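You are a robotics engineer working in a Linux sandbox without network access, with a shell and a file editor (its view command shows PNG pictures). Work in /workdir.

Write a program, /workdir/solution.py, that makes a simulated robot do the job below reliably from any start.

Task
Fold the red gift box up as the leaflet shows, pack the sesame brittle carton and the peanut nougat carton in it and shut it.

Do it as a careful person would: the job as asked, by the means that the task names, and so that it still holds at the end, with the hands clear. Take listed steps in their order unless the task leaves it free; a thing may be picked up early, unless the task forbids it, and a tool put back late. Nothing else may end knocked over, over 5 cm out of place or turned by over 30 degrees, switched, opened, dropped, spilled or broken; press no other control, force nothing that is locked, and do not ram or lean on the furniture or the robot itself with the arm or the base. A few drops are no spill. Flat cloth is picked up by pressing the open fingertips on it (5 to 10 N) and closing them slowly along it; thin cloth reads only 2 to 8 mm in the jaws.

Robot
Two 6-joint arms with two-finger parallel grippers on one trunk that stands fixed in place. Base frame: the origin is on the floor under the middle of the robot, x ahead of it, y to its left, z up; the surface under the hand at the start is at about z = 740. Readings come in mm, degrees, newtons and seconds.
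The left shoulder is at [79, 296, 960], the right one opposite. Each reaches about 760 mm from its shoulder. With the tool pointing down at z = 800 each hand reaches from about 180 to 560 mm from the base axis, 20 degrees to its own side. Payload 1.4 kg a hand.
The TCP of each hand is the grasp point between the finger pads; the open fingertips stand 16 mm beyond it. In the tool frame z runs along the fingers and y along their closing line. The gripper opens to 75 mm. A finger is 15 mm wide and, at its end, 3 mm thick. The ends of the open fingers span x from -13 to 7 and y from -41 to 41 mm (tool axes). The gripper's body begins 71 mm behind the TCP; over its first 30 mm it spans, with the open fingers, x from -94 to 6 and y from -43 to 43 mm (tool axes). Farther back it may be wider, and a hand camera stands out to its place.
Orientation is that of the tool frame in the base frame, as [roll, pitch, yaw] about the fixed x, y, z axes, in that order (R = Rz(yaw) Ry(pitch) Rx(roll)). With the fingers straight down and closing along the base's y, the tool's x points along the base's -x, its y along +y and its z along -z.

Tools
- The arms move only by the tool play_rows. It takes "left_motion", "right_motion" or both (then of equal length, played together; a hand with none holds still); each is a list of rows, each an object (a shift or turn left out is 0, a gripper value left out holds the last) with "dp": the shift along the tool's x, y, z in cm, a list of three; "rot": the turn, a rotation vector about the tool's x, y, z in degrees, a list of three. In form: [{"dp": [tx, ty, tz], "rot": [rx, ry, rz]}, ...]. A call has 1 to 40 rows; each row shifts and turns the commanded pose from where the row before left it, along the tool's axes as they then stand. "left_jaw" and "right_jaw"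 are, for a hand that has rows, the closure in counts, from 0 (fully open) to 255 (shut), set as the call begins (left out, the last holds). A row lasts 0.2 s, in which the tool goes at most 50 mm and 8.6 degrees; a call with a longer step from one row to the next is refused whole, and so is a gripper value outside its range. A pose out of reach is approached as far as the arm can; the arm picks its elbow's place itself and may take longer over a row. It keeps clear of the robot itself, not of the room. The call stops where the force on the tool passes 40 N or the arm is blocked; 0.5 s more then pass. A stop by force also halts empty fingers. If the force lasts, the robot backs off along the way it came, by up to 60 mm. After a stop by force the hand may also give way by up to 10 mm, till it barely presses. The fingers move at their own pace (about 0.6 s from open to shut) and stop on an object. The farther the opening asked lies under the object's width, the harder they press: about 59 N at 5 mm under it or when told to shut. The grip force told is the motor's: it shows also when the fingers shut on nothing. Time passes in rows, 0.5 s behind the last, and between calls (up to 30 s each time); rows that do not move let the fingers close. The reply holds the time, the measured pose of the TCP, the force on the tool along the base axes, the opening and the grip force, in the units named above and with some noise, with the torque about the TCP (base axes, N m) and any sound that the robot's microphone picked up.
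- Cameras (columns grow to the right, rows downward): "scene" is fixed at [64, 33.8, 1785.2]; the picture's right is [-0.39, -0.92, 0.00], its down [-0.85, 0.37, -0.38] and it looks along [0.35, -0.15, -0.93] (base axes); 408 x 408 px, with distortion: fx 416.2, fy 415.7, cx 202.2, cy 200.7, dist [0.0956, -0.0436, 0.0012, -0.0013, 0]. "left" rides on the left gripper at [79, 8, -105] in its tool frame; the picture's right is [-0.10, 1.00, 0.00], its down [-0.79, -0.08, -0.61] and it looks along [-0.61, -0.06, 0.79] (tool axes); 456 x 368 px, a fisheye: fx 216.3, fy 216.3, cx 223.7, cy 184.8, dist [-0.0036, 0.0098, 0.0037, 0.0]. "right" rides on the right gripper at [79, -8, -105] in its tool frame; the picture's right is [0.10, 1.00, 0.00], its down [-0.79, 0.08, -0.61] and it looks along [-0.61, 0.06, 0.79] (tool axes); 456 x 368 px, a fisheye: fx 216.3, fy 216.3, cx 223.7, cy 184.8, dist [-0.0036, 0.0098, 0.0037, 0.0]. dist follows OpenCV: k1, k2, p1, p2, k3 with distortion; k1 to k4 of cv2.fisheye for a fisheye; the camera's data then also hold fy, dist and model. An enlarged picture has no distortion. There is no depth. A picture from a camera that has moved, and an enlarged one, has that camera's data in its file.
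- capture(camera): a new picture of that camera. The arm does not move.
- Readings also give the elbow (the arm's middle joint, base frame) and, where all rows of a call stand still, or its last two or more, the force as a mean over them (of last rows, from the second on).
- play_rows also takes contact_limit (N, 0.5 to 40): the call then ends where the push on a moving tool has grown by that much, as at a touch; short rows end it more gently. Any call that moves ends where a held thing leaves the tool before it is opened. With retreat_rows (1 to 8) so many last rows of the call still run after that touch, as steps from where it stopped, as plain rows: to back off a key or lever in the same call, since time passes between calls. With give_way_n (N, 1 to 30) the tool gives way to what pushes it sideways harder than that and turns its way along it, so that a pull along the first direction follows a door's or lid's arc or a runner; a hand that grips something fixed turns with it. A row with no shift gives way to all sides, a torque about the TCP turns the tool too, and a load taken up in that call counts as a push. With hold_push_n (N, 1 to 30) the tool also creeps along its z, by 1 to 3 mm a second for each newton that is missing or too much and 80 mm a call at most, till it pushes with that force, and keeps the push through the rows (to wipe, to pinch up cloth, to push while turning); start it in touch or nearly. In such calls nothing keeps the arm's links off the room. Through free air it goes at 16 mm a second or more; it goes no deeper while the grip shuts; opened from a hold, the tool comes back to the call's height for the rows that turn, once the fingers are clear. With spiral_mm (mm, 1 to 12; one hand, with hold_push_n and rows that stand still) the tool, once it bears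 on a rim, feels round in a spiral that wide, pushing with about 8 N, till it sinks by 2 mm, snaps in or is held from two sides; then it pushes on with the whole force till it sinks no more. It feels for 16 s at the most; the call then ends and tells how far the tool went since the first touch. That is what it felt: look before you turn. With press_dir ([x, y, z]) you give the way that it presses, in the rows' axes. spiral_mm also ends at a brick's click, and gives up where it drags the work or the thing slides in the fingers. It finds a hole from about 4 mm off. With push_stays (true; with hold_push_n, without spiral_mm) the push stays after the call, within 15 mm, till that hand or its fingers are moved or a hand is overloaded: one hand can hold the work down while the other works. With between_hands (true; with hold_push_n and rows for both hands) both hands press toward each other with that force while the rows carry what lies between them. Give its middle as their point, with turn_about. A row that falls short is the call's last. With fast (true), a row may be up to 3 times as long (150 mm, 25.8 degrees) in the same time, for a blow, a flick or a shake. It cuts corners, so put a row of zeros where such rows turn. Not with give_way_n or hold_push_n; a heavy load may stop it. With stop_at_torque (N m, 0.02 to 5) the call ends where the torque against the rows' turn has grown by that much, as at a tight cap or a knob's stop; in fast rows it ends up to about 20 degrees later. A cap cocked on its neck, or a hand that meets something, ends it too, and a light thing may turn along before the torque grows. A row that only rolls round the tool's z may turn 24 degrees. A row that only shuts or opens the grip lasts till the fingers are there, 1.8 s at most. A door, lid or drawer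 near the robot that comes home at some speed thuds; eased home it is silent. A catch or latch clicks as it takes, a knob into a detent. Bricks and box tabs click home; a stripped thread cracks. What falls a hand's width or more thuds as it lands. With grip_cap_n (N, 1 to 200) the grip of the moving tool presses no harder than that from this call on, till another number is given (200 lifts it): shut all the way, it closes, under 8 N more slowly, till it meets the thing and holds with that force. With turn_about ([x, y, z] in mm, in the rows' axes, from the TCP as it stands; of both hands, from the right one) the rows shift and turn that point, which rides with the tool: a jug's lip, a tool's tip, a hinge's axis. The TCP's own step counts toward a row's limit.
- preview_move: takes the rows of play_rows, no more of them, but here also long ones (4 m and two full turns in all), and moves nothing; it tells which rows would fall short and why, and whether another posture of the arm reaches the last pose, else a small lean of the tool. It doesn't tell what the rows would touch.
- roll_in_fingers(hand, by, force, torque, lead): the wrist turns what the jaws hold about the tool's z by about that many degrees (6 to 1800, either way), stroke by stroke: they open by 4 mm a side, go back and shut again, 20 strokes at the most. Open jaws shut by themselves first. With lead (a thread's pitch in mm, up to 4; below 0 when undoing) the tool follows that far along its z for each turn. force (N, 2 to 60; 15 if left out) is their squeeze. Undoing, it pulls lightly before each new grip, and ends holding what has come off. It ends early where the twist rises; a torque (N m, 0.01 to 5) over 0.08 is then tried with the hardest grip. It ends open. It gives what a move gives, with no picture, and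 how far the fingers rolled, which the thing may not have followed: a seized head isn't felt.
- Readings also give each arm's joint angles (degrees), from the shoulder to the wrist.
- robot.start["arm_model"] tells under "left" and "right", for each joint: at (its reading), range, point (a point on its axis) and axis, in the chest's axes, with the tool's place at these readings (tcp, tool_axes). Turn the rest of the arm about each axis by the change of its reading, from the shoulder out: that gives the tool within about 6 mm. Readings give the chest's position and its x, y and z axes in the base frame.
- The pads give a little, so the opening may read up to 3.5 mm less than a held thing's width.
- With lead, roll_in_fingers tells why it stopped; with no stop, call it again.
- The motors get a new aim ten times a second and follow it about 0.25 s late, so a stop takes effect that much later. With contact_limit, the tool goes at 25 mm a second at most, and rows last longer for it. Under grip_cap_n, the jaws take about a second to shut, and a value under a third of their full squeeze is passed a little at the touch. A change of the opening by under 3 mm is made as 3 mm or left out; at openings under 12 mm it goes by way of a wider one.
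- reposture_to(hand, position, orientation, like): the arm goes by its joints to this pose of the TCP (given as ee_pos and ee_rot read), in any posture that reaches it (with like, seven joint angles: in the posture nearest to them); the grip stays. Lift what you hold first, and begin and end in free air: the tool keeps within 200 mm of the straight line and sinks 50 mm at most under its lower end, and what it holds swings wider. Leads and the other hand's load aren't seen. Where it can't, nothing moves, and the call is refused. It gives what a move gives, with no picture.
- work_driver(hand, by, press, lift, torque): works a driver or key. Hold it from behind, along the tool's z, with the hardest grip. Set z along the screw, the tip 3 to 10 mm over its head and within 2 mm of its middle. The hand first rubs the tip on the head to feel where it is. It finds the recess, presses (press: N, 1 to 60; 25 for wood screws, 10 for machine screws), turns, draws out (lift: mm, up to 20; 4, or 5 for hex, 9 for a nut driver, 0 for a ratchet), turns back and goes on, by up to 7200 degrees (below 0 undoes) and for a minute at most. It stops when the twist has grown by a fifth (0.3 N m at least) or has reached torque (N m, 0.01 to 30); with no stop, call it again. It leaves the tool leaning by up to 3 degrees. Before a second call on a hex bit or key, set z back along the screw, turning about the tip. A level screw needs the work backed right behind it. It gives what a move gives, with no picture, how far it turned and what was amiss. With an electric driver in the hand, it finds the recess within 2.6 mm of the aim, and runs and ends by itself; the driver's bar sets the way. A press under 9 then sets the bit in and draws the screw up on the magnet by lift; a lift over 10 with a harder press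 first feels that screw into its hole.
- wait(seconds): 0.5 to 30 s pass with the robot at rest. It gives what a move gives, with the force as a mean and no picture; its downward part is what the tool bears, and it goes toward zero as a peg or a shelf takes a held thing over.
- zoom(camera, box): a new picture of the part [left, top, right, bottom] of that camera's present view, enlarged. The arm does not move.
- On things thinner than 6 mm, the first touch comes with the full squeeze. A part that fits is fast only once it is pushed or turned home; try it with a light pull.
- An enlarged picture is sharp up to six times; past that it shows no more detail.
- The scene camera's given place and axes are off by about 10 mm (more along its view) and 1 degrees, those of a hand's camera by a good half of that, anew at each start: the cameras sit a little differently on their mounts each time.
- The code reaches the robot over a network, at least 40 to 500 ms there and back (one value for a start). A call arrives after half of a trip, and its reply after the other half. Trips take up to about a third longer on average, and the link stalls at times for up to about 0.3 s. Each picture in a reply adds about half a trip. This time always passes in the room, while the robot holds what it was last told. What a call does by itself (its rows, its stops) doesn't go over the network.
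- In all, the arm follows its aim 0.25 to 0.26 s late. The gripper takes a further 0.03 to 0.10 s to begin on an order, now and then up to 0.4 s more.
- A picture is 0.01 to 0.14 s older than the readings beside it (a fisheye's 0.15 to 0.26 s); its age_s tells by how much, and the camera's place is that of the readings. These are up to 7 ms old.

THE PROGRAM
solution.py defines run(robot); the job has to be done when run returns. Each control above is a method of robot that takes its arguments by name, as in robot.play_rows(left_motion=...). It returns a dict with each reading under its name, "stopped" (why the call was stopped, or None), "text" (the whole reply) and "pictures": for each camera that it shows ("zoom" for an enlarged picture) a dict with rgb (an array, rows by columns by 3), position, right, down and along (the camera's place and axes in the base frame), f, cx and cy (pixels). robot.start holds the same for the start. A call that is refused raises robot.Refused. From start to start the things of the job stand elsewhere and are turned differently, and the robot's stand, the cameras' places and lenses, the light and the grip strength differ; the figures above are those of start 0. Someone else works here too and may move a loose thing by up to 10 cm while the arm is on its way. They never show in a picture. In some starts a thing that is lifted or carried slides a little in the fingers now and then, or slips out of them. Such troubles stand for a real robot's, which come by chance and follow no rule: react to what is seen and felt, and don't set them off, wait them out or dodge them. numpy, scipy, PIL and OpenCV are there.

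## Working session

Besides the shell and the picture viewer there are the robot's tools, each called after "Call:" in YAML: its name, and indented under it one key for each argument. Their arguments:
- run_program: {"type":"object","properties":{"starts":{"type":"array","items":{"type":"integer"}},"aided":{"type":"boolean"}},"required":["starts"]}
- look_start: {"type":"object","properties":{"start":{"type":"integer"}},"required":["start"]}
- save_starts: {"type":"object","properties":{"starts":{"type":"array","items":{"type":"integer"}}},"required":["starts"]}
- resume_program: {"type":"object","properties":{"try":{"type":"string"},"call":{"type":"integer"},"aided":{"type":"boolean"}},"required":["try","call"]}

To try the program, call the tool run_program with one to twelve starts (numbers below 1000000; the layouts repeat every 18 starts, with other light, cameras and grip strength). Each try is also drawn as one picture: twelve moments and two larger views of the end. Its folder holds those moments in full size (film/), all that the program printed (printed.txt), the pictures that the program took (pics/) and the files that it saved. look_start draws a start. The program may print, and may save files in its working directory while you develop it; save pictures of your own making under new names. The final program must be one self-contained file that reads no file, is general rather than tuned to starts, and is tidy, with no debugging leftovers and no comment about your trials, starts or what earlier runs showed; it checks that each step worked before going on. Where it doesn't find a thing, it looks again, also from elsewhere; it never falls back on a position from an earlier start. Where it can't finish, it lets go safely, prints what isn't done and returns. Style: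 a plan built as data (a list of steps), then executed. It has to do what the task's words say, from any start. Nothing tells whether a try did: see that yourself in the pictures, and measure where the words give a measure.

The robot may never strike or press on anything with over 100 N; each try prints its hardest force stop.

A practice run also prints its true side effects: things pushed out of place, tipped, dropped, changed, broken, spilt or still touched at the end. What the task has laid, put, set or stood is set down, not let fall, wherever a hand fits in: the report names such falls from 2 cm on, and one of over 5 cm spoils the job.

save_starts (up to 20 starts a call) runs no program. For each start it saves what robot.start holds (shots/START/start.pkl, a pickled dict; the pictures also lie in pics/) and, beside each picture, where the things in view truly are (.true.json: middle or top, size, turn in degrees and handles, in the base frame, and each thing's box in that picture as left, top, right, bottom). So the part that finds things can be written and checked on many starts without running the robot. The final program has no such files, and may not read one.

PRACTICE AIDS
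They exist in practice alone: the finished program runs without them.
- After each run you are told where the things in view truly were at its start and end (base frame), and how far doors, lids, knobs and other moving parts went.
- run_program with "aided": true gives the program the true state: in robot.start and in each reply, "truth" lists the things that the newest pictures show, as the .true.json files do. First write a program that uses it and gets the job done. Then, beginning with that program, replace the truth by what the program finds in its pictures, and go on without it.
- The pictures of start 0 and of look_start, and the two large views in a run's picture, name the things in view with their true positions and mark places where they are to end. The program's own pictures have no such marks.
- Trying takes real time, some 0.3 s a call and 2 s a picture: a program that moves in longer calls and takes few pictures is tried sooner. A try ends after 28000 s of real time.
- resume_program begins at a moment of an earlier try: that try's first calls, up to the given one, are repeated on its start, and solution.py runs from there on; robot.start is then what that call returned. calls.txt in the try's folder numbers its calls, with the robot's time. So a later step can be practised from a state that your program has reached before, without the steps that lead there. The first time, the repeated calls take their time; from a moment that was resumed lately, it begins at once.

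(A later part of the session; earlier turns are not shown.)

```bash
cd /workdir; cat src/i_bench.py
```

```text
# ---------------------------------------------------------------- looking, carrying and shifting

HELD = TIP - [0, 0, 2]      # the point of the tool that is in the middle of a carton
HAND_ROOM = [np.array([(x, y0, 0), (x, y1, 0), (-x, y1, 0), (-x, y0, 0)])
             for x, y0, y1 in ((265, -60, 40), (175, -135, 112))] + [
             np.array([(0, 100, 0), (230, 100, 0), (230, 230, 0), (0, 230, 0)])]


def other(hand):
    return HANDS[hand == 'left']


class Bench:
    """The table with the box and the cartons on it, as the hands see and shift them."""

    def __init__(self, robot):
        self.rig = Rig(robot)
        self.belief, self.go = self.rig.belief, self.rig.go
        self.table = None
        self.cartons = {}           # name: pose and size, of those that have been found
        self.carried = None         # the hand that holds a carton and where it took it
        self.place = None           # where the step under way needs the box
        self.loose = []             # creases that the step under way may have left at any angle
        self.moved = 0.0            # how far the box was from where the last look expected it
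        self.belief.mean[Belief.BOX] = 350, 0, -90

    def angle(self, fold):
        return self.belief.angle(fold)

    def stand(self):
        """A frame at the box, as far as both hands can comfortably follow it."""
        x, y, yaw = self.belief.pose
        return vec(np.clip(x, 280, 420), np.clip(y, -70, 50), np.clip(wrap(yaw + 90), -12, 12) - 90)

    # ------------------------------------------------------------ looking

    def views(self, poses):
        """A shot from each of these poses with each hand."""
        shots = []
        for pose in poses:
            self.watch(pose=pose)
            for hand in HANDS:
                shots.append(self.rig.shot(hand))
                self.rig.learn_fingers(shots[-1])
        return shots

    def survey(self):
        """Finds the flat blank, maps the table and finds the cartons."""
        shots = self.views(SURVEY)
        self.belief.put_in_room(shots)
        self.belief.mean[Belief.BOX] = seek_box(shots, self.belief.shape, (400, -70), 160, range(0, 360, 15))
        self.belief.loosen(15)
        if np.median([self.belief.fit(shot) for shot in shots]) < 0.6:
            raise Setback('the blank was not found')
        shots += self.learn_arms()
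        self.belief.put_in_room(shots)
        self.table = Table(shots)
        for name in CARTONS:
            self.find_carton(name, shots)
            pose, size = self.cartons[name]
            self.table.free |= self.table.layer(placed(cuboid(size + [36, 36, 0]), pose))

    def learn_arms(self):
        """Shows the flat blank to each hand from several sides, which tells how its arm truly stands."""
        shots, frame = [], self.stand()
        for hand in HANDS:
            self.go({other(hand): [ASIDE]}, frame, jaws={other(hand): 75})
            for pose in CLOSE_VIEWS:
                self.go({hand: [pose]}, frame, rest=1)
                shots += self.look([hand], drift=0.2)
                self.rig.learn_fingers(shots[-1])
        self.watch()
        return shots

    def watch(self, hands=HANDS, pose=WATCH):
        self.go({hand: [pose] for hand in hands}, self.stand(), jaws=dict.fromkeys(hands, 75), rest=2, roughly=True)
        for hand in self.rig.astray.intersection(hands):
            self.rig.start_afresh(hand)

    def look(self, hands=HANDS, drift=2.0, expect=None):
        """Learns how the box stands from new pictures; expect has the likely angles of creases just bent.

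        If the box is not about where it should be, it is sought, and a Setback tells that it has moved.
        """
        belief = self.belief
        for fold, angle in (expect or {}).items():
            belief.assume(fold, angle, 10)
        shots = [self.rig.shot(hand) for hand in hands]
        before = belief.pose
        if match_box(belief, shots, drift) < 0.6:
            belief.put_in_room(shots)
            belief.mean[Belief.BOX] = seek_box(shots, belief.shape, before, 110, before[2] + np.arange(-45, 46, 15))
            if match_box(belief, shots, 10) < 0.6:
                belief.mean[Belief.BOX] = before
                raise Setback('the box does not look as it should')
        self.moved = np.abs(belief.pose - before).max()
        return shots

    def check_unmoved(self, hand):
        """A last look before the hand touches the box."""
        self.look([hand], drift=4)
        if self.moved > 20:
            raise Setback('the box has moved')

    def find_box(self):
        """Looks at the box anew, trusting little of what was believed, and from elsewhere if need be."""
        for pose in (WATCH, OTHER_WATCH, *SURVEY):
            self.watch(pose=pose)
            try:
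                return self.look(drift=10, expect={fold: self.angle(fold) for fold in self.loose})
            except Setback:
                continue
        raise Setback('the box was not found')

    def find_carton(self, name, shots=()):
        """Finds a carton in these shots, or else in new ones from above."""
        self.cartons.pop(name, None)
        for poses in ((), SURVEY, (ASIDE, OTHER_WATCH)):
            shots = self.views(poses) if poses else shots
            self.belief.put_in_room(shots)
            found = seek_carton(shots, name, self.table)
            if found:
                self.cartons[name] = found
                return
        raise Setback(f'the {name} carton was not found')

    def in_box(self, name):
        if name not in self.cartons or self.angle('left inner') < 80:
            return False
        x, y, _ = self.belief.to_box(vec(self.cartons[name][0][:2], TABLE))
        return abs(x) < 35 and abs(y) < 42

    # ------------------------------------------------------------ letting go

    def withdraw(self):
        """Sets down what is carried, lets go of the card and takes both hands up."""
        rig = self.rig
        if self.carried and rig.opening(self.carried[0]) > 10:
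            hand, taken = self.carried
            self.attempt(rig.move, {hand: [shifted(taken, z=90), shifted(taken, z=12)]})
            self.attempt(rig.move, {hand: [taken]}, speed=20)
        self.carried = None
        low = {hand: rig.present(hand) for hand in HANDS if rig.present(hand)[2] < TABLE + 145}
        if low:
            self.attempt(rig.move, {hand: [backed_off(w, 0)] for hand, w in low.items()}, rest=3, grip_cap_n=200,
                         jaws={hand: min(75, rig.opening(hand) + 20) for hand in low})
        for hand, waypoint in low.items():
            away = backed_off(waypoint, 50)
            self.attempt(rig.move, {hand: [away]}, speed=50)
            self.attempt(rig.move, {hand: [shifted(rig.present(hand), z=max(0, TABLE + 160 - rig.present(hand)[2]))]})

    @staticmethod
    def attempt(move, *arguments, **options):
        """Makes a move that may well fall short."""
        try:
            move(*arguments, roughly=True, **options)
        except Setback as setback:
            print('while letting go:', setback)

    # ------------------------------------------------------------ the cartons

    def grasp(self, hand, pose, height, lean):
        """The waypoint, in the room, of a hand that has a carton by its long sides, leaning toward its camera."""
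        easiest = self.rig.natural(hand, pose) + (-10 if hand == 'left' else 10)
        heading = easiest + wrap(pose[2] - easiest, 180)
        return aim(vec(pose[:2], TABLE + height), heading, lean * vec(cos(heading), sin(heading)), point=HELD)

    def way_to_take(self, name):
        """A hand that reaches the carton, and how far it has to lean."""
        pose = self.cartons[name][0]
        for hand in HANDS if pose[1] > -60 else HANDS[::-1]:
            for lean in (14, 26, 2, 36, -10, -22):
                if self.rig.reaches(hand, [self.grasp(hand, pose, height, lean) for height in (9, 50, 110)]):
                    return hand, lean
        raise Setback(f'the {name} carton is out of reach')

    def take(self, name):
        """Comes down on a carton, looking as it goes, and lifts it a little; returns the hand and its lean."""
        rig, height = self.rig, 110
        hand, lean = self.way_to_take(name)
        self.go({other(hand): [ASIDE]}, self.stand())
        self.go({hand: [shifted(ASIDE, x=-30, z=-40)]}, self.stand())
        for _ in range(5):
            before = self.cartons.pop(name)[0]
            rig.move({hand: [self.grasp(hand, before, height, lean)]}, jaws={hand: 62}, rest=2, grip_cap_n=20)
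            shots = [rig.shot(hand)]
            self.belief.put_in_room(shots)
            found = seek_carton(shots, name, self.table)
            if not found:
                raise Setback(f'the {name} carton is not where it was')
            pose, size = self.cartons[name] = found
            near = np.linalg.norm(pose[:2] - before[:2]) < 12 and abs(wrap(pose[2] - before[2], 180)) < 10
            if near and height < 110:
                break
            height = 50 if near else 110
        else:
            raise Setback(f'the {name} carton does not lie still')
        taken = self.grasp(hand, pose, 9, lean)
        rig.move({hand: [shifted(taken, z=28)]})
        rig.move({hand: [taken]}, speed=40, rest=1)
        del self.cartons[name]
        rig.jaws({hand: 0}, grip_cap_n=20)
        if not size[1] - 6 < rig.opening(hand) < size[1] + 3:
            raise Setback(f'the fingers missed the {name} carton')
        self.carried = hand, taken
        self.carry(name, size, [shifted(taken, z=32)])
        return hand, lean, size

    def carry(self, name, size, path, **options):
        hand = self.carried[0]
        self.rig.move({hand: path}, **options)
        if self.rig.opening(hand) < size[1] - 6:
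            raise Setback(f'the {name} carton has slipped out')

    def set_down(self, name, size, down, away):
        """Lowers the carried carton to a waypoint, lets go, leaves by a path and sees where it lies."""
        hand = self.carried[0]
        self.carry(name, size, [shifted(down, z=8)], speed=60)
        self.carry(name, size, [pushing(down, (0, 0, 0.5))], speed=20, rest=1)
        self.carried = None
        self.rig.move({hand: [down]}, jaws={hand: size[1] + 8}, rest=3)
        self.rig.move({hand: away}, speed=80, rest=1)
        self.rig.jaws({hand: 75})
        self.find_carton(name, [self.rig.shot(hand)])

    def in_the_way(self, name, needed):
        pose, size = self.cartons[name]
        return not self.in_box(name) and (self.table.layer(placed(cuboid(size), pose)) & needed).any()

    def parking_place(self, name, needed, wanted):
        """A free place for a carton, off the cells that are needed and, if there is one, off those wanted too."""
        table = self.table
        hand, lean = self.way_to_take(name)
        things = 1 - table.free | table.layer([points for key, (pose, size) in self.cartons.items() if key != name
                                               for points in placed(cuboid(size), pose)])
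        cells = np.argwhere(table.free)
        places = table.CORNER + table.CELL * cells[(cells % 2 == 0).all(1)]
        poses = np.vstack([np.c_[places, np.full(len(places), yaw)] for yaw in (0, 30, 60, 90, 120, 150)])
        outline = np.array([(x, y) for x in np.linspace(-56, 56, 9) for y in (-20, 0, 20)])
        along = np.c_[cos(poses[:, 2]), sin(poses[:, 2])]
        points = poses[:, None, :2] + outline[:, :1] * along[:, None] + outline[:, 1:] * along[:, None, ::-1] * [-1, 1]
        margin = table.read(table.clearance(things), points) - 8 - 14 * (np.abs(outline[:, 0]) < 30)
        distance = np.linalg.norm(poses[:, :2] - self.cartons[name][0][:2], axis=1)
        for taken in (needed | wanted, needed):
            room = np.minimum(margin, table.read(table.clearance(taken), points) - 8).min(1)
            merit = np.minimum(room, 12) - distance / 40
            for i in sorted(np.flatnonzero(room >= 0), key=lambda i: -merit[i])[:300]:
                if self.rig.reaches(hand, [self.grasp(hand, poses[i], height, lean) for height in (9, 50, 110)]):
                    return poses[i]
        raise Setback(f'there is no room for the {name} carton')

    def clear(self, needed, wanted):
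        """Puts aside each carton that lies on the cells that are needed."""
        for name in CARTONS:
            if name not in self.cartons:
                self.find_carton(name)
            if self.in_the_way(name, needed):
                pose = self.parking_place(name, needed, wanted)
                hand, lean, size = self.take(name)
                down = self.grasp(hand, pose, 9, lean)
                self.carry(name, size, [shifted(down, z=32)])
                self.set_down(name, size, down, [shifted(down, z=100)])
                self.go({hand: [shifted(ASIDE, x=-30, z=-40)]}, self.stand())
                self.watch()

    # ------------------------------------------------------------ the box's place

    def work_place(self):
        """The pose at which the hands get at the box best for the step under way, as far as the table has room."""
        outline = np.vstack(placed(self.belief.shape.rings(), vec(0, 0, self.place.yaw)))
        farthest = self.table.back - outline[:, 0].max() - 12
        return vec(max(self.table.front + self.place.inset, min(self.place.x, farthest)), 0, self.place.yaw)

    def route(self):
        """Poses by which the box gets to the work place: to its depth and square first, then sideways."""
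        pose, goal = self.belief.pose, self.work_place()
        swing = wrap(goal[2] - pose[2])
        strokes = int(np.ceil(abs(swing) / 45)) * (abs(swing) > 12)
        turns = [vec(goal[0], pose[1], pose[2] + swing * k / strokes) for k in range(1, strokes + 1)]
        return [pose] + turns + [vec(goal[:2], pose[2] + swing)]

    def in_place(self):
        off = self.belief.pose - self.work_place()
        return abs(off[0]) < self.place.slack and abs(off[1]) < 1.5 * self.place.slack and abs(wrap(off[2])) < self.place.slack / 3

    def work_room(self, pose):
        """The cells that the box and the hands need for the folding, with the box at this pose."""
        lid_flat = self.angle('back') < 45
        return self.table.layer(placed(self.belief.shape.rings() + HAND_ROOM[:2 + lid_flat], pose))

    def arrange(self):
        """Brings the box to the work place and clears the room round it."""
        for _ in range(8):
            if self.in_place():
                room = self.work_room(self.belief.pose)
                return self.clear(room, room)
            route, rings = self.route(), self.belief.shape.rings()
            poses = [pose for a, b in zip(route, route[1:]) for pose in np.linspace(a, b, 12)]
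            swept = self.table.layer([points for pose in poses for points in placed(rings, pose)])
            self.clear(cv2.dilate(swept, np.ones((3, 3))), self.work_room(route[-1]))
            self.look(drift=4)
            if self.moved < 10:
                (self.drag if self.angle('left outer') + self.angle('right outer') < 15 else self.pull)(route[1])
                self.belief.mean[Belief.BOX] = route[1]
                self.watch()
                self.look(drift=10)
        raise Setback('the box did not come to its place')

    def drag(self, goal, press=3.5):
        """Slides the blank to a pose under the fingertips of both hands."""
        rig, start = self.rig, self.belief.pose
        swing, flat = goal[2] - start[2], self.angle('back') < 15
        shares = np.linspace(0, 1, int(abs(swing) / 8) + 3)
        touch, slide = {}, {}
        for hand, side in zip(HANDS, (1, -1)):
            spot = turn(UP, -swing / 2) @ vec(0, 92 * side, 0) if flat else turn(UP, start[2]) @ vec(-178 * side, -15, 0)
            track = [vec((start + t * (goal - start))[:2], TABLE + 0.6) + turn(UP, swing * t) @ spot for t in shares]
            touch[hand] = []
            for at in track:
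                stretch = np.linalg.norm((at - rig.arms[hand].points[0])[:2])
                heading, lean = 180 - 80 * side, (-np.interp(stretch, [400, 660], [0, 30]), 28 * side)
                touch[hand].append(aim(at, heading, lean, point=lowest(heading, lean)))
            ways = np.diff(track, axis=0)
            ways /= np.maximum(np.linalg.norm(ways, axis=1, keepdims=True), 3)
            slide[hand] = [pushing(w, 0.55 * (press + 1) * way - press * UP) for w, way in zip(touch[hand][1:], ways)]
        rig.move({hand: [shifted(touch[hand][0], z=100), shifted(touch[hand][0], z=45)] for hand in HANDS}, rest=2,
                 jaws=dict.fromkeys(HANDS, 0), grip_cap_n=200)
        self.look(drift=4)
        if self.moved > 12:
            raise Setback('the box has moved')
        rig.move({hand: [shifted(touch[hand][0], z=9)] for hand in HANDS}, speed=80)
        rig.move({hand: [touch[hand][0], pushing(touch[hand][0], -press * UP)] for hand in HANDS}, speed=20)
        rig.move({hand: slide[hand] + [pushing(touch[hand][-1], -press * UP)] for hand in HANDS}, speed=50)
        rig.move({hand: [shifted(touch[hand][-1], z=z) for z in (10, 100)] for hand in HANDS})

    def pinch(self, poses, cap=200, **options):
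        """Shuts the fingers of each hand at its waypoint and feels that they have card between them."""
        self.go({hand: [pose] for hand, pose in poses.items()}, jaws=dict.fromkeys(poses, 0), rest=5, grip_cap_n=cap, **options)
        for hand in poses:
            if not 0.5 < self.rig.opening(hand) < 5:
                raise Setback(f'the {hand} fingers missed the card')

    def pinch_front_wall(self, hand):
        """Takes the front wall between the fingers, which also sets it upright."""
        y = -53.5 - 40 * cos(self.angle('front'))
        self.go({hand: [wall_pinch(y, 100)]}, jaws={hand: 40})
        self.go({hand: [wall_pinch(y)]}, speed=80)
        self.pinch({hand: wall_pinch()}, speed=25)

    def free_front_wall(self, hand):
        self.go({hand: [wall_pinch()]}, jaws={hand: 40}, rest=2)
        self.go({hand: [wall_pinch(z=105)]})
        self.watch([hand])

    def pull(self, goal):
        """Moves the half-folded box to a pose by its front wall."""
        hand = 'right' if self.belief.pose[1] < 40 else 'left'
        self.pinch_front_wall(hand)
        self.go({hand: [pushing(wall_pinch(z=39), 0.3 * UP)]}, goal, speed=40)
        self.belief.mean[Belief.BOX] = goal
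        self.free_front_wall(hand)
```

```bash
cd /workdir; cat src/h_pose.py src/y_plan.py src/z_run.py dev/harness.py; cat dev/dry2.sh; cat lg.sh
```

```text
# ---------------------------------------------------------------- where the hands go
# All in the box frame and written for the right hand; the left hand takes the mirror image.

WATCH = aim((150, -40, 150), -20, (35, -12))
OTHER_WATCH = aim((170, -70, 190), -60, (10, -15))
SURVEY = [aim((200, -40, 210), -90), aim((190, 10, 190), -65, (10, -18))]
CLOSE_VIEWS = [aim((40, -40, 150), -70), aim((60, -60, 110), -10, (20, 0)),
               aim((10, -50, 110), -120, (5, -20)), aim((30, 0, 100), -50, (25, -20))]
BESIDE_LID = aim((170, 100, 100), -80, (25, -20))
ASIDE = aim((260, -50, 190), -70, (10, -5))

FINGER_BACK = ring(np.array([(6.5, -62), (6.5, 16), (-4, 16), (-14, 2), (-30, -18), (-48, -34), (-65, -43), (-90, -50)]), 2)
FINGER_THICKNESS = np.interp(-FINGER_BACK[:, 1], [-16, 0, 15, 35, 55, 70], [3, 5.5, 8, 15, 23, 24])


def folded(**angles):
    """The blank with these creases, on both sides alike, at these angles and the others flat."""
    return Shape([angles.get(fold.split(' ', 1)[-1].replace(' ', '_'), 0) for fold in FOLDS])


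def keyed(keys, at):
    """The row of a table at this value of its first column."""
    keys = np.array(keys, float)
    return np.array([np.interp(at, keys[:, 0], column) for column in keys.T[1:]])


def touching(shape, name, waypoint, opening=0.0, sides=(-1, 1)):
    """The waypoint, shifted square to a panel till the fingers just touch the panel's outer face."""
    fingers = np.vstack([np.c_[FINGER_BACK[:, 0], side * (opening / 2 + thick), FINGER_BACK[:, 1]]
                         for side in sides for thick in (0 * FINGER_THICKNESS, FINGER_THICKNESS)])
    i = NAMES.index(name)
    points = ((fingers - waypoint[9:]) @ tool(*waypoint[3:6]).T + waypoint[:3] - shape.shift[i]) @ shape.rot[i]
    over = within(OUTLINES[i], points[:, :2])
    return shifted(waypoint, *-shape.normal(name) * points[over, 2].max()) if over.any() else waypoint


def pinching(shape, name, at, bearing, force=(0, 0, 0), point=TIP):
    """The fingers either side of a panel at a point of it, coming from this bearing on the flat blank."""
    rot = shape.rot[NAMES.index(name)] @ turn(UP, bearing) @ np.array([[0, 0, -1], [-1, 0, 0], [0, 1, 0]])
    return aim_axes(shape.place(name, (*at, CARD / 2)), rot, force, point)


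def pinning(at, heading, lean):
    """Both open fingertips on the flat card, the hand leaning toward its camera."""
    lean = lean * vec(cos(heading), sin(heading))
    return aim(vec(at, 1), heading, lean, point=lowest(heading, lean))


ON_LID = pinning((48, 165), -35, 30)
ON_SIDE_WALL = pinning((178, -5), 0, 32)


def spanning(crease, out, heading, lean, opening, tilt=0.0, force=0.0, share=1.0):
    """One fingertip on the card at a crease and the other toward out, the hand tipped over the crease by tilt.

    The first finger takes this share of the force.
    """
    lean = lean * vec(cos(heading), sin(heading))
    point = lowest(heading, lean)
    point[1] = (opening / 2 + 2) * (1 - 2 * share) * np.sign(tool(heading)[:, 1] @ out)
    rot = turn(np.cross(out, UP), tilt - 2) @ tool(heading, *lean)
    return aim_axes(crease + share * CARD * UP + ((opening + 4) * (1 - share) - 3) * out, rot, -force * UP, point)


def lid_lift(back, lid, wing, force=0.0):
    """The pinch on the wing by which the lid and the back wall are raised; it swivels as they rise."""
    shape = folded(back=back, lid=lid, wing=wing)
    bearing = np.interp(back, [0, 15, 30, 45, 60, 75], [-15, -12, 0, 15, 32, 48])
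    return pinching(shape, 'right wing', (98, 166), bearing, force * shape.normal('back'), vec(0, 0, 8))


def lid_push(back):
    """The same pinch, keeping the lid about upright while the back wall leans into the box."""
    return lid_lift(back, np.interp(back, [70, 146], [87, 103]) - back, np.interp(back, [75, 109], [42, 17]))


def front_push(angle):
    shape = folded(front=angle)
    return aim(shape.place('front', (30, -99.5, -2)), 0, (10, -25), np.interp(angle, [30, 100], [1, 3]) * shape.normal('front'))


EAR_WAYS = {   # the ear's angle, the hand's heading and lean, and the angle to which the ear's wall gives
    'front': [(-10, -120, 30, 0, 88), (45, -105, 33, -8, 90), (90, -55, 33, -16, 87), (125, -28, 20, -8, 82),
              (160, -20, 5, -2, 78)],
    'back': [(-15, -108, 50, -24, 88), (55, -106, 48, -27, 88), (95, -88, 34, -37, 86), (125, -88, 10, -42, 80),
             (165, -88, -2, -42, 77)]}


def ear_push(wall, angle):
    heading, lean_x, lean_y, upright = keyed(EAR_WAYS[wall], angle)
    shape, name = folded(**{wall: upright, wall + '_ear': angle}), f'right {wall} ear'
    way = 1 if wall == 'front' else -1
    force = np.interp(angle, [0, 90], [0.3, 1.2]) * vec(-sin(angle), way * cos(angle), 0)
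    return touching(shape, name, aim(shape.place(name, (114.5, -way * 73.5, -4)), heading, (lean_x, lean_y), force))


def ear_pinch(back, ear, force=(0, 0, 0)):
    return pinching(folded(back=back, back_ear=ear), 'right back ear', (106, 86.5), 55, force)


def wall_pinch(y=-53.8, z=37.0, tilt=0.0):
    """The pinch on the front wall; tilt lifts the box's far side."""
    rot, pivot = turn((0, 1, 0), tilt), vec(78, 0, 0)
    return aim_axes(pivot + rot @ (vec(46, y, z) - pivot) + UP * tilt / 4, rot @ tool(0, 29, 0))


def side_push(outer, rest, force):
    """The shut fingers under the side wall; rest is the bend of its other two creases together."""
    shape = folded(outer=outer, top=rest / 2, inner=rest / 2)
    lean = keyed([(8, 47, -18), (45, 40, -18), (90, 20, -20)], outer)
    start = aim(shape.place('right inner', (178, -18, -4)), -90, lean, force * shape.normal('right inner'))
    return touching(shape, 'right inner', start)


def side_roll(angle, outer=90.0, force=0.0):
    """The inner one of the open fingers behind the inner wall, which stands at this angle to the floor."""
    shape = folded(outer=outer, top=(angle - outer) / 2, inner=(angle - outer) / 2)
    lean = np.interp(angle, [45, 90, 150, 180, 220, 270], [30, 25, 20, 15, 11, 0]), -20
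    start = aim(shape.place('right inner', (181, -20, -3)), -90, lean, force * shape.normal('right inner'), TIP + [0, 26.5, 0])
    return touching(shape, 'right inner', start, 50, (1,))


def side_squeeze(x=75.6, z=16.0, force=0.0):
    """The fingers astride the doubled side wall."""
    return aim((x, -20, z), -90, (0, -20), (0, 0, -force))


def wing_pinch(lid, wing, force=0.0):
    return pinching(folded(back=89.5, lid=lid, wing=wing), 'right wing', (101, 178), 24, (0, 0, -force))


def tuck_pinch(lid, tuck, force=0.0):
    return pinching(folded(back=89.5, lid=lid, tuck=tuck), 'tuck', (42, 244), 25, (0, 0, -force))


def lid_corner(lid, out=0.0, off=0.0, up=0.0, force=(0, 0, 0)):
    """One finger behind the lid and the other, 50 mm ahead of it, on the wing."""
    shape = folded(back=89.5, lid=lid)
    rot = turn((1, 0, 0), np.interp(lid, [-15, 10, 50], [12, 15, 40])) @ tool(-135, 20, 20)
    start = aim_axes(shape.place('lid', (68.5, 175.6, 33)), rot, force, vec(6, -25, 16))
    return shifted(touching(shape, 'lid', start, 50, (1,)), *vec(out, 0, 0) + shape.rot[NAMES.index('lid')] @ vec(0, up, -off))


def ridge_span(tuck):
    """The opening of fingers that hold lid and tuck 32 mm either side of their crease."""
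    return 64 * cos(tuck / 2) + CARD * sin(tuck / 2)


def ridge_grip(lid, tuck, lean=None, force=0.0):
    """The fingers astride the crease between lid and tuck."""
    rot = turn((1, 0, 0), lid + tuck / 2 - 90 if lean is None else lean) @ tool(0, 8, 0)
    at = folded(back=89.5, lid=lid, tuck=tuck).place('tuck', (25, 248.4, 0))
    return aim_axes(at, rot, (0, 0, -force), vec(5, ridge_span(tuck) / 2, 16))


def lid_press(lid, opening, force=0.0):
    """The rear one of the open fingers on the lid."""
    at = folded(back=89.5, lid=lid).place('lid', (15, 184.4, 0))
    return aim(at, 0, (8, 0), (0, 0, -force), vec(5, -opening / 2, 16))


# ---------------------------------------------------------------- the plan

Step = namedtuple('Step', 'name action place creases check')
Place = namedtuple('Place', 'x yaw inset slack')    # inset: the least distance from the table's front edge
ASKEW = Place(385, -128, 100, 12)                   # the front wall's end is clear of the robot's body
FAR = Place(390, -90, 62, 14)
NEAR = Place(352, -90, 62, 13)
ABOUT_NEAR = NEAR._replace(slack=24)
TRIES = 4


def bent(*limits):
    """A check that each of these creases, given with its least angle, is bent at least so far."""
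    return lambda job: all(job.angle(fold) >= least for fold, least in limits)


def make_plan():
    """The steps in their order: what each is called, what it does, the creases it moves and its check."""
    plan = [Step('find the blank and the cartons', Job.survey, None, [], lambda job: len(job.cartons) == len(CARTONS)),
            Step('learn how the arms stand', Job.calibrate, ASKEW, [], lambda job: job.arms_known),
            Step('lift the front wall', Job.lift_front_wall, ASKEW, ['front'], bent(('front', 21))),
            Step('lift a wing', Job.lift_wing, FAR, ['right wing'], bent(('right wing', 7))),
            Step('raise the back wall', Job.raise_back_wall, FAR, ['back', 'lid', 'right wing'], bent(('back', 78))),
            Step('raise the front wall', Job.raise_front_wall, FAR, ['front'], bent(('front', 78)))]
    plan += [Step(f'fold the {side} {wall} ear in', partial(Job.fold_ear, hand=side, wall=wall), NEAR,
                  [f'{side} {wall} ear', wall], bent((f'{side} {wall} ear', 72)))
             for side in ('right', 'left') for wall in ('back', 'front')]
    plan += [Step('set the back wall upright', Job.straighten_back_wall, NEAR, ['back'], bent(('back', 82)))]
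    plan += [Step(f'raise the {side} side wall', partial(Job.raise_side_wall, side=side), ABOUT_NEAR,
                  [side + ' outer', 'front'], bent((side + ' outer', 30))) for side in ('right', 'left')]
    plan += [Step(f'roll the {side} inner wall in', partial(Job.roll_inner_wall, side=side), ABOUT_NEAR,
                  [side + ' outer', side + ' top', side + ' inner'], partial(Job.stands_locked, side=side))
             for side in ('left', 'right')]
    plan += [Step(f'pack the {name} carton', partial(Job.pack, name=name), ABOUT_NEAR, [], partial(Job.in_box, name=name))
             for name in CARTONS]
    lid = ['lid', 'tuck', 'left wing', 'right wing']
    plan += [Step('fold the wings', Job.fold_wings, NEAR, lid, bent(('left wing', 42), ('right wing', 42))),
             Step('fold the tuck', Job.fold_tuck, NEAR, lid, bent(('tuck', 50))),
             Step('lead the wings into the box', Job.enter_wings, NEAR, lid,
                  bent(('lid', 22), ('left wing', 75), ('right wing', 75))),
             Step('shut the lid', Job.shut_lid, ABOUT_NEAR, lid, bent(('lid', 84)))]
    return plan


def carry_out(job, step):
    """Does a step till its check is met; returns whether it is."""
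    job.place, job.loose, sure = step.place, step.creases, True
    for tries_left in range(TRIES, -1, -1):
        try:
            if job.table and not sure:
                job.find_box()
            sure = False
            if step.check(job) or not tries_left:
                break
            if step.place:
                job.arrange()
            expected = step.action(job)
            job.watch()
            job.look(drift=4, expect=expected)
            sure = True
        except Setback as setback:
            print(f'{step.name}: {setback}')
            job.withdraw()
    return step.check(job)


def run(robot):
    job, plan = Job(robot), make_plan()
    for number, step in enumerate(plan):
        if not carry_out(job, step):
            job.withdraw()
            print('Not done:', '; '.join(step.name for step in plan[number:]))
            return
    print('The box is folded, packed and shut.')
import pickle,base64,zlib,time,traceback,sys
np.set_printoptions(precision=1,suppress=True,linewidth=200)
JOINTS=False;TRUTH={};FRESH=set();CALLS=[0];LOOKS=[];LOG=open('log.txt','w');CLOCK=[0];NOTES=[]
def log(*a): LOG.write('%4d %4.0f '%(CALLS[0],CLOCK[0])+' '.join(map(str,a))+'\n');LOG.flush()
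_print=print
def print(*a): log('!!',*a);NOTES.append(' '.join(map(str,a))[:110])
def tname(n): return n.replace('red gift box ','').replace(' wall top',' top').replace(' wall','').replace('lid wing','wing').replace(' flap','').replace(' carton','')
def note(r):
    for t in r.get('truth',[]): TRUTH[tname(t['name'])]=t;FRESH.add(tname(t['name']))
def caller():
    f=sys._getframe(2);o=[]
    while f:
        if f.f_code.co_name not in('go','move','<dictcomp>','<listcomp>','call','jaws','shot','carry_out','run','both','look','hlook') and 'self' in f.f_locals and isinstance(f.f_locals['self'],Bench): o.append('%s:%d'%(f.f_code.co_name,f.f_lineno))
        f=f.f_back
    return '<'.join(o[:2])
_call=Rig.call
def call(self,control,**kw):
    r=_call(self,control,**kw);CALLS[0]+=1;CLOCK[0]=r.get('clock',CLOCK[0])
    if control=='play_rows': FRESH.clear()
    note(r)
    if control=='play_rows':
        extra=[l[:160] for l in r['text'].split('\n') if l and not l.startswith(('left_','right_','clock','chest','left joints','right joints','stops so far'))]
        s=''
        for h in HANDS:
            if h+'_motion' in kw:
                w=self.present(h);R=turn(UP,self.belief.yaw);d=self.felt(h)*[1 if h=='right' else -1,1,1]-self.belief.to_box(w[:3])
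                s+=' %s%s d%s F%s o%.1f%s'%(h[0],self.belief.to_box(w[:3]).round().astype(int),d.round().astype(int),(vec(r[h+'_force'])@R).round().astype(int),r[h+'_opening'],' g%.0f'%r[h+'_grip_force'] if r[h+'_grip_force']>1.5 else '')
        log('  mv',caller(),s,r['stopped'] or '',extra or '')
        if PEEK and any(p in caller() for p in PEEK):
            r2=_call(self,'capture',camera='scene');CALLS[0]+=1;note(r2);log('     peek',tangles(),tbox(),*[(h[0],self.joints(h).round(),self.planned[h].round()) for h in HANDS if h+'_motion' in kw and JOINTS])
    return r
Rig.call=call
def short(n): return ''.join(w[0] for w in n.split()) if ' ' in n else n
def tangles(): return ' '.join(short(n)+'=%.0f'%TRUTH[n]['now'] for n in FOLDS if n in FRESH and abs(TRUTH[n]['now'])>0.7 and abs(TRUTH[n]['now']-90)>2.6)
def tbox():
    t=TRUTH.get('red gift box');return '' if 'red gift box' not in FRESH else '(%d %d %d%s)'%(*t['centre'][:2],t['yaw'],' tilt %d'%t['tilt'] if t['tilt'] else '')
def cmp(b):
    o=[]
    for n in FOLDS:
        a=b.angle(n);t=TRUTH[n]['now'] if n in FRESH else None
        if (t is not None and abs(t-a)>3) or(abs(a)>2 and abs(a-90)>3): o.append(short(n)+'=%.0f'%a+('' if t is None else '/%.0f'%t)+('*' if t is not None and abs(t-a)>5 else ''))
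    return ' '.join(o)
_shot=Rig.shot
def shot(self,camera,box=None):
    s=_shot(self,camera,box);s.call=CALLS[0];return s
Rig.shot=shot
def meta(s): return dict(call=s.call,camera=s.camera,mount=s.mount,play=s.play,q=s.q,lead=s.lead)
_match=match_box
def match_box(belief,shots,drift):
    rec=dict(mean=belief.mean.copy(),cov=belief.cov.copy(),drift=drift,shots=[meta(s) for s in shots],truth={n:TRUTH[n] for n in FRESH})
    share=_match(belief,shots,drift);LOOKS.append(rec);rec['after']=belief.mean.copy()
    log('  look',caller(),''.join(s.camera[0] for s in shots),'%.2f'%share,belief.pose,tbox(),cmp(belief));return share
_seek=seek_carton
def seek_carton(shots,name,table):
    r=_seek(shots,name,table);t=TRUTH.get(name) if name in FRESH or len(shots)>2 else None
    log('  carton',caller(),name[:6],len(shots),r and(r[0],r[1][2]),t and(t['centre'],t['yaw'],t['tilt']));return r
def flat(o): return {k:v for k,v in o.__dict__.items() if k not in('rig','belief','arms','robot','go','table','place')}
def checkpoint(job,k):
    rig=job.rig;d=flat(rig);d['reading']={k:v for k,v in rig.reading.items() if k not in('pictures','truth')}
    pickle.dump(dict(step=k,calls=CALLS[0],rig=d,belief=flat(rig.belief),arms={h:flat(a) for h,a in rig.arms.items()},job=flat(job),table=job.table.__dict__),open('ck_%02d.pkl'%k,'wb'))
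def restore(robot):
    d=pickle.loads(zlib.decompress(base64.b64decode(STATE)))
    rig=Rig.__new__(Rig);rig.__dict__.update(d['rig']);rig.robot=robot;rig.arms={}
    for h in HANDS: a=rig.arms[h]=Arm.__new__(Arm);a.__dict__.update(d['arms'][h])
    b=rig.belief=Belief.__new__(Belief);b.__dict__.update(d['belief']);b.arms=rig.arms
    for h in HANDS: rig.arms[h].error=b.mean[b.ARM[h]]
    job=Job.__new__(Job);job.__dict__.update(d['job']);job.rig,job.belief,job.go=rig,b,rig.go
    job.table=Table.__new__(Table);job.table.__dict__.update(d['table']);CALLS[0]=d['calls'];note(robot.start)
    return job,d['step']
def run(robot):
    note(robot.start);job,k0=restore(robot) if STATE else(Job(robot),0);plan=make_plan();k=k0;ok=True;t0=time.time()
    try:
        for k in range(k0,min(len(plan),UNTIL)):
            step=plan[k];log('STEP',k,step.name);n=[0]
            def counted(job,act=step.action):
                n[0]+=1
                if n[0]>1: NOTES.append('again %d'%k);log('!! again',step.name)
                return act(job)
            ok=carry_out(job,step._replace(action=counted))
            if not ok: job.withdraw();break
            checkpoint(job,k+1)
            if k==0: log('table',job.table.front,job.table.back);cv2.imwrite('map.png',np.dstack([job.table.free*255]*2+[job.table.top*255])[::-1,::-1])
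            if step.name in globals().get('AFTER',{}): AFTER[step.name](job)
    except Exception: ok=False;log(traceback.format_exc());NOTES.append(traceback.format_exc()[-300:])
    pickle.dump((LOOKS,{h:a.__dict__ for h,a in job.rig.arms.items()}),open('looks.pkl','wb'))
    log('END',ok,k);_print('OK' if ok else 'FAILED','step',k,'t=%.0f real=%.0f'%(CLOCK[0],time.time()-t0),' | '.join(NOTES)[:700])
python3 dev/dry.py $1 "${@:2}" | sed -E 's/(; )?[lr] (tip|finger)\/[a-z ]+=-?[0-9]+@[a-z_]+:[0-9]+//g' | grep -v '| $'
#!/bin/bash
# lg.sh RUN from-step [to-step]
f=runs/$1/log.txt
awk -v a=$2 -v b=${3:-$2} '$3=="STEP"{s=$4} s>=a&&s<=b' $f | sed -E 's/^ *([0-9]+) +[0-9]+ +/\1 /; s/<[a-z_]+:[0-9]+//; s/mv //; s/\[ +/[/g; s/  +/ /g; s/np.float64//g; s/array//g; s/\(the readings are from.*//; s/; the commanded pose.*//' | cut -c1-${W:-170}
```

```bash
cd /workdir; cat src/d_arm.py src/g_find.py; cat dev/dry.py
```

```text
# ---------------------------------------------------------------- the arms

TIP = np.array([1.0, 0.0, 16.0])                            # end of the shut fingers, in the tool frame
STIFFNESS = np.radians([80, 80, 80, 10, 10, 10]) * 1000     # N mm for each degree that a joint trails
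STICTION = np.array([0.28, 0.85, 0.45, 0.52, 0.57, 0.42])   # degrees by which a moving joint trails
BACKLASH = np.array([0.18, 0.05, 0.03, 0.08, 0.06, 0.04])
SAG = np.array([0.0, 0.054, 0.138, 0.2, 0.6, 0.0]) / 1000   # degrees unseen by the motor, for each N mm
HAND_CORNERS = np.array([(85, 0, -121), (-80, 30, -70), (-80, -30, -70), (-44, 0, -170)])
BODY_FRONT, BODY_HEIGHTS = 178, (765, 885)                  # the robot's trunk, with room to spare
# What a start changes: joint offsets, shift and tilt of the arm's base, shift and tilt of the camera.
ARM_ERROR = vec(np.zeros(9), -0.15, -0.9, np.zeros(7))
ARM_SPREAD = vec(1, 1, 1, 4, 1.5, 2.5, [15] * 3, 0.3, 0.3, 0.1, [8] * 3, [0.6] * 3)


class Arm:
    """One arm's kinematics, as its motors read them and as they truly are."""
    JOINTS = [0, 1, 3, 4, 5, 6]

    def __init__(self, model, chest, axes):
        axes = np.array(axes, float).T
        self.zero = np.array(model['at'])[self.JOINTS]
        self.limits = np.array(model['range'])[self.JOINTS] + [1.0, -1.0]
        self.points = np.array(model['point'])[self.JOINTS] @ axes.T + chest
        self.axes = unit(np.array(model['axis'])[self.JOINTS] @ axes.T)
        self.tcp = axes @ model['tcp'] + chest
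        self.tcp_rot = matrix(rotvec(axes @ np.array(model['tool_axes']).T))
        self.error = ARM_ERROR.copy()

    def chain(self, q):
        """The tool's place and axes, and a point and the axis of each joint."""
        rot, shift, points, axes = np.eye(3), np.zeros(3), [], []
        for axis, point, angle in zip(self.axes, self.points, q - self.zero):
            points.append(rot @ point + shift)
            axes.append(rot @ axis)
            step = turn(axis, angle)
            rot, shift = rot @ step, shift + rot @ (point - step @ point)
        return rot @ self.tcp + shift, rot @ self.tcp_rot, np.array(points), np.array(axes)

    def sag(self, q):
        p, rot, points, axes = self.chain(q)
        masses = [((points[1] + points[2]) / 2, 1.3, 2), ((points[2] + points[3]) / 2, 1.0, 3), (points[4], 0.45, 4),
                  (points[5], 0.4, 5), (p + rot @ vec(-22, 0, -111), 0.85, 6)]
        torque = np.zeros(6)
        for centre, mass, joints in masses:
            torque[:joints] -= 9.81 * mass * np.cross(axes[:joints], centre - points[:joints])[:, 2]
        return SAG * torque

    def base(self):
        rot = matrix(self.error[9:12])
        return rot, self.points[0] - rot @ self.points[0] + self.error[6:9]

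    def true_chain(self, q, lead=0.0):
        """Like chain, but in truth, for readings q of joints that last moved the way of lead."""
        p, rot, points, axes = self.chain(q + self.error[:6] + self.sag(q) - BACKLASH * lead)
        tilt, shift = self.base()
        return tilt @ p + shift, tilt @ rot, points @ tilt.T + shift, axes @ tilt.T

    def solve(self, p, rot, point, q):
        """The readings, searched from q, at which a point of the tool truly is at p and the tool has these axes.

        Also returns whether the pose is reached; at a joint's limit the axes may be a little off.
        """
        tilt, shift = self.base()
        p, rot, bias = tilt.T @ (p - shift), tilt.T @ rot, self.error[:6] + self.sag(q)
        for lever in [200] * 25 + [15] * 10:
            at, now, points, axes = self.chain(q + bias)
            at = at + now @ point
            miss = vec(p - at, lever * np.radians(rotvec(rot @ now.T)))
            jac = np.vstack([np.cross(axes, at - points).T, lever * axes.T])
            free = np.ones(6, bool)
            for _ in range(2):
                step = np.linalg.solve((jac * free).T @ (jac * free) + lever / 8 * np.eye(6), (jac * free).T @ miss)
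                free &= np.where(step > 0, q < self.limits[:, 1], q > self.limits[:, 0])
            q = np.clip(q + np.degrees(step * min(1, 0.4 / (np.abs(step).max() + 1e-9))), *self.limits.T)
            if np.abs(miss).max() < 0.05:
                break
        reached = np.linalg.norm(miss[:3]) < 2 and np.degrees(np.linalg.norm(miss[3:]) / lever) < 12
        return np.clip(q + bias - self.error[:6] - self.sag(q), *self.limits.T), reached

    def room(self, q):
        """Degrees to the nearest joint limit."""
        return np.minimum(q - self.limits[:, 0], self.limits[:, 1] - q).min()

    def clears_body(self, q):
        p, rot, _, _ = self.chain(q)
        x, _, z = (p + HAND_CORNERS @ rot.T).T
        return not ((x < BODY_FRONT) & (z > BODY_HEIGHTS[0]) & (z < BODY_HEIGHTS[1])).any()


# ---------------------------------------------------------------- finding things

CARTON = np.array([112.0, 40.0, 18.0])
CARTONS = ('sesame brittle', 'peanut nougat')


def climb(score, start, steps, rounds):
    """The best value near start, and where it is, found in ever shorter steps along each variable."""
    best, at, steps = score(start), start, vec(steps)
    for _ in range(rounds):
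        for _ in range(8):
            before = best
            for step in np.diag(steps)[steps > 0]:
                for trial in (at + step, at - step):
                    value = score(trial)
                    if value > best:
                        best, at = value, trial
                        break
            if best == before:
                break
        steps = steps / 2
    return best, at


def placed(rings, pose):
    rot, shift = turn(UP, pose[2]), vec(pose[:2], TABLE)
    return [points @ rot.T + shift for points in rings]


class Silhouette:
    """How well outlines, put at a pose [x, y, yaw] on the table, cover a thing's colour in some shots."""

    def __init__(self, shots, thing):
        self.shots = [(shot, shot.evidence(thing)) for shot in shots]

    def sums(self, rings, pose):
        rings = placed(rings, pose)
        return np.sum([shot.covered(evidence, rings) for shot, evidence in self.shots], 0)

    def score(self, rings, pose):
        return self.sums(rings, pose)[0]

    def best_pose(self, rings, poses, keep, steps):
        """Climbs from the best few of these poses."""
        poses = sorted(poses, key=lambda pose: -self.score(rings, pose))[:keep]
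        return max((climb(lambda pose: self.score(rings, pose), vec(pose), steps, 4) for pose in poses),
                   key=lambda found: found[0])


def seek_box(shots, shape, around, reach, yaws):
    """The pose, within reach of a place and near one of the yaws, at which this shape covers the most red."""
    offsets = np.linspace(-reach, reach, 5)
    poses = [(around[0] + x, around[1] + y, yaw) for x in offsets for y in offsets for yaw in yaws]
    return Silhouette(shots, 'box').best_pose(shape.rings(), poses, 6, (reach / 5, reach / 5, 8))[1]


def match_box(belief, shots, drift):
    """Brings the believed box onto the red in these shots; returns the share of its outline that then fits."""
    belief.put_in_room(shots)
    silhouette = Silhouette(shots, 'box')
    expected = belief.mean[belief.BLANK].copy()
    spread = vec(drift, drift, drift / 2.5, np.sqrt(np.diag(belief.cov)[belief.ANGLES]))
    doubtful = np.flatnonzero(spread[3:] > 4) + 3

    def score(state):
        surprise = np.log1p(((state - expected) / spread) ** 2).sum()
        surprise += 5 * np.abs(state[3:] - np.clip(state[3:], *FOLD_RANGES.T)).sum()
        return silhouette.score(Shape(state[3:]).rings(), state[:3]) - 40 * surprise

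    steps = np.zeros(len(expected))
    steps[:3], steps[doubtful] = (6, 6, 3), 8
    state = climb(score, expected, steps, 2)[1]
    for i in doubtful:
        trials = [vec(state[:i], angle, state[i + 1:]) for angle in range(*FOLD_RANGES[i - 3], 8)]
        state = max([state] + trials, key=score)
    belief.mean[belief.BLANK] = climb(score, state, steps, 4)[1]
    belief.loosen(max(drift, np.linalg.norm(belief.pose - expected[:3]) / 3))
    return np.mean([belief.fit(shot) for shot in shots])


class Table:
    """A map of the table top: where it is, where it is free, and from where to where it is clear ahead."""
    CELL = 4.0
    CORNER = np.array([40.0, -400.0])

    def __init__(self, shots):
        cells = np.moveaxis(np.indices((185, 235)), 0, -1)
        points = np.dstack([self.CORNER + cells * self.CELL, np.full(cells.shape[:2], TABLE)])
        bare, other = np.zeros((2, *cells.shape[:2]), 'u1')
        for shot in shots:
            pixels, colours = shot.project(points), shot.colours
            bare |= shot.shows(pixels) & sample((colours['table'] | colours['box']).astype('u1'), pixels)
            other |= shot.shows(pixels) & sample(colours['other'].astype('u1'), pixels)
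        bare = cv2.morphologyEx(cv2.morphologyEx(bare, cv2.MORPH_OPEN, np.ones((3, 3))), cv2.MORPH_CLOSE, np.ones((3, 3)))
        self.top = cv2.morphologyEx(bare, cv2.MORPH_CLOSE, np.ones((19, 19)))
        self.free = bare & (1 - other)
        x, ahead = points[:, 0, 0], np.abs(points[0, :, 1]) < 140
        self.front = np.median(x[np.argmax(self.top[:, ahead], 0)])
        blocked = (bare[:, ahead] == 0) & (x > self.front + 330)[:, None] | (x == x[-1])[:, None]
        self.back = np.percentile(x[np.argmax(blocked, 0)], 65)

    def read(self, layer, points):
        """A layer's values at these points of the room; 0 off the map."""
        cells = np.round((points[..., :2] - self.CORNER) / self.CELL).astype(int)
        nearest = np.clip(cells, 0, np.subtract(layer.shape, 1))
        return layer[nearest[..., 0], nearest[..., 1]] * (cells == nearest).all(-1)

    def layer(self, rings):
        """The cells within these outlines."""
        layer = np.zeros_like(self.free)
        for points in rings:
            cells = (points[:, :2] - self.CORNER) / self.CELL
            cv2.fillPoly(layer, [np.round(cells[:, ::-1] * 8).astype('i4')], 1, shift=3)
        return layer

    def clearance(self, taken):
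        """How far each cell is from the nearest one that is taken."""
        return cv2.distanceTransform((taken == 0).astype('u1'), cv2.DIST_L2, 5) * self.CELL


def cuboid(size):
    """The outlines of the top and the sides of a block that stands on the table."""
    foot = np.array([[1, 1, 0], [-1, 1, 0], [-1, -1, 0], [1, -1, 0]]) * size / 2
    top = foot + size * UP
    return [ring(top, 40)] + [ring(np.array([foot[i - 1], foot[i], top[i], top[i - 1]]), 40) for i in range(4)]


def seek_carton(shots, name, table):
    """The pose [x, y, yaw] of a carton and its size as it lies, or None."""
    poses = []
    for shot in shots:
        mask = cv2.morphologyEx(shot.colours[name].astype('u1'), cv2.MORPH_CLOSE, np.ones((3, 3)))
        _, labels, stats, _ = cv2.connectedComponentsWithStats(cv2.erode(mask, np.ones((3, 3))))
        for label in np.argsort(-stats[1:, cv2.CC_STAT_AREA])[:6] + 1:
            points = shot.on_level(np.argwhere(labels == label)[:, ::-1], TABLE + 14)[:, :2]
            if len(points) > 40 and table.read(table.top, points).mean() > 0.7:
                along = np.linalg.eigh(np.cov(points.T))[1][:, 1]
                poses.append(vec(points.mean(0), np.degrees(np.arctan2(along[1], along[0]))))
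    if not poses:
        return None
    silhouette = Silhouette(shots, name)
    flat, on_edge = CARTON, CARTON[[0, 2, 1]]
    score, pose = silhouette.best_pose(cuboid(flat), poses, 3, (8, 8, 8))
    other_score, other_pose = silhouette.best_pose(cuboid(on_edge), [pose], 1, (8, 8, 8))
    pose, size = (other_pose, on_edge) if other_score > 1.05 * score else (pose, flat)
    score, pixels = silhouette.sums(cuboid(size), pose)
    return (pose, size) if score > max(0.45 * pixels, 150) else None


exec(open('/workdir/dev/ot.py').read());exec(open('/workdir/dev/clear.py').read())
class Fake:
    start=pickle.load(open('/workdir/shots/14/start.pkl','rb'))
    class Refused(Exception): pass
LOG=[];OP={h:75 for h in HANDS};TH=[1.5]
def call(self,control,**k):
    for h in HANDS:
        if h+'_jaw' in k: OP[h]=max(TH[0],75*(1-k[h+'_jaw']/255))
        self.reading[h+'_opening']=OP[h];self.reading[h+'_grip_force']=50
    self.reading['text']='click';self.reading['stopped']=None;return self.reading
Rig.call=call
_j=Rig.joints
Rig.joints=lambda s,h:s.planned[h] if h in s.planned else _j(s,h)
_row=Rig.step;CMD={h:{} for h in HANDS};ROWS={h:[] for h in HANDS}
def row(s,h,w,ro):
    r=_row(s,h,w,ro);ROWS[h].append(s.planned[h].copy());a=s.arms[h];q=s.planned[h];p,R,P,Z=a.chain(q);CMD[h][tuple(q)]=np.clip(q+np.cross(Z,p+R@w[9:]-P)@w[6:9]/STIFFNESS,*a.limits.T)
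    if np.linalg.norm(r[0])>50 or np.linalg.norm(r[1])>8.6: print('   LONG ROW',h,np.round(w[:6]),np.linalg.norm(r[0]),np.linalg.norm(r[1]))
    return r
Rig.step=row
_move=Rig.move
def move(s,paths,**k):
    for h in HANDS: ROWS[h]=[]
    _move(s,paths,**k);n=max(map(len,ROWS.values()));f=sys._getframe(1)
    while f.f_code.co_name in('go','both','carry','jaws','<dictcomp>','attempt'): f=f.f_back
    for i in range(n): LOG.append(('%s:%d'%(f.f_code.co_name,f.f_lineno),{h:(ROWS[h][i] if ROWS[h] else s.planned[h],OP[h]) for h in HANDS},list(paths)))
Rig.move=move
def look(s,hands=HANDS,drift=2,expect=None):
    for f,a in(expect or {}).items(): s.belief.assume(f,a,1)
    s.moved=0;return [None]
Job.look=look;Rig.shot=lambda *a:None;Rig.learn_fingers=lambda *a:None;Belief.put_in_room=lambda *a:None
def dry(x,y,yaw,only=None,lim=6):
    job=Job(Fake);b=job.belief;g=job.rig;print('=== box',x,y,yaw)
    for h in HANDS: g.arms[h].error[:]=0
    b.mean[b.BOX]=x-40*(yaw==0),y,yaw or -94;job.watch();C={CARTONS[0]:vec(x+150,y+175,0),CARTONS[1]:vec(x+120,y+240,0)}
    job.cartons={n:(p,CARTON) for n,p in C.items()};globals()['seek_carton']=lambda s,n,t:(C[n],CARTON)
    def fc(n,shots=()): job.cartons[n]=(vec(x,y,0),CARTON)
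    job.find_carton=fc
    PLAN=make_plan()
    for st in PLAN[1:]:
        if only and not any(o in n.name for o in only for n in PLAN[PLAN.index(st):]): break
        LOG.clear();S0=b.shape;TH[0]=38 if 'pack' in st.name else 59 if 'lift the f' in st.name else 51 if 'lift a w' in st.name else 1.5
        try:
            if yaw==0:
                goal=vec(min(st.place.x,x+26*(st.place.yaw<-100)) if b.angle('back')<9 else st.place.x,y,st.place.yaw);goal[0]=max(goal[0],x-100+st.place.inset) if x>390 else goal[0]
                if np.abs(goal-b.pose).max()>1: job.drag(goal);b.mean[b.BOX]=goal;job.watch()
            ex=st.action(job);job.watch();job.look(expect=ex)
        except Setback as e: print(st.name,'SETBACK',e);job.watch();continue
        if only and not any(o in st.name for o in only): continue
        S1=b.shape;W={}
        def put(k,v,tag):
            if v<W.get(k,(lim,))[0]: W[k]=(v,tag)
        for tag,Q,moving in LOG[::2]:
            Cl={h:cloud(g.arms[h],*Q[h],h) for h in HANDS};Cm={h:cloud(g.arms[h],CMD[h].get(tuple(Q[h][0]),Q[h][0]),Q[h][1],h) for h in HANDS}
            d=min(hand_gap(Cl['left'],Cl['right']),hand_gap(Cm['left'],Cm['right']));put('hands',d[0]-12,tag+'(%s-%s)'%d[1:])
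            for h in moving: d=body_gap(Cm[h]);put(h[0]+' BODY',d[0]-20,tag+'(%s)'%d[1])
            for h in moving:
                q=Q[h][0];L=g.arms[h].limits;r=np.minimum(q-L[:,0],L[:,1]-q);put(h[0]+' J%d'%(1+r.argmin()),r.min(),tag)
                A,B=box_gaps(Cl[h],b,S0,lim),box_gaps(Cl[h],b,S1,lim)
                for k in A:
                    if k in B: put(h[0]+' %s/%s'%k,max(A[k],B[k]),tag)
        print(st.name,len(LOG),'|','; '.join('%s=%.0f@%s'%(k,*v) for k,v in W.items()),flush=True)
if __name__=='__main__':
    for a in sys.argv[1].split('/'): dry(*map(float,a.split(',')),only=sys.argv[2:])
```

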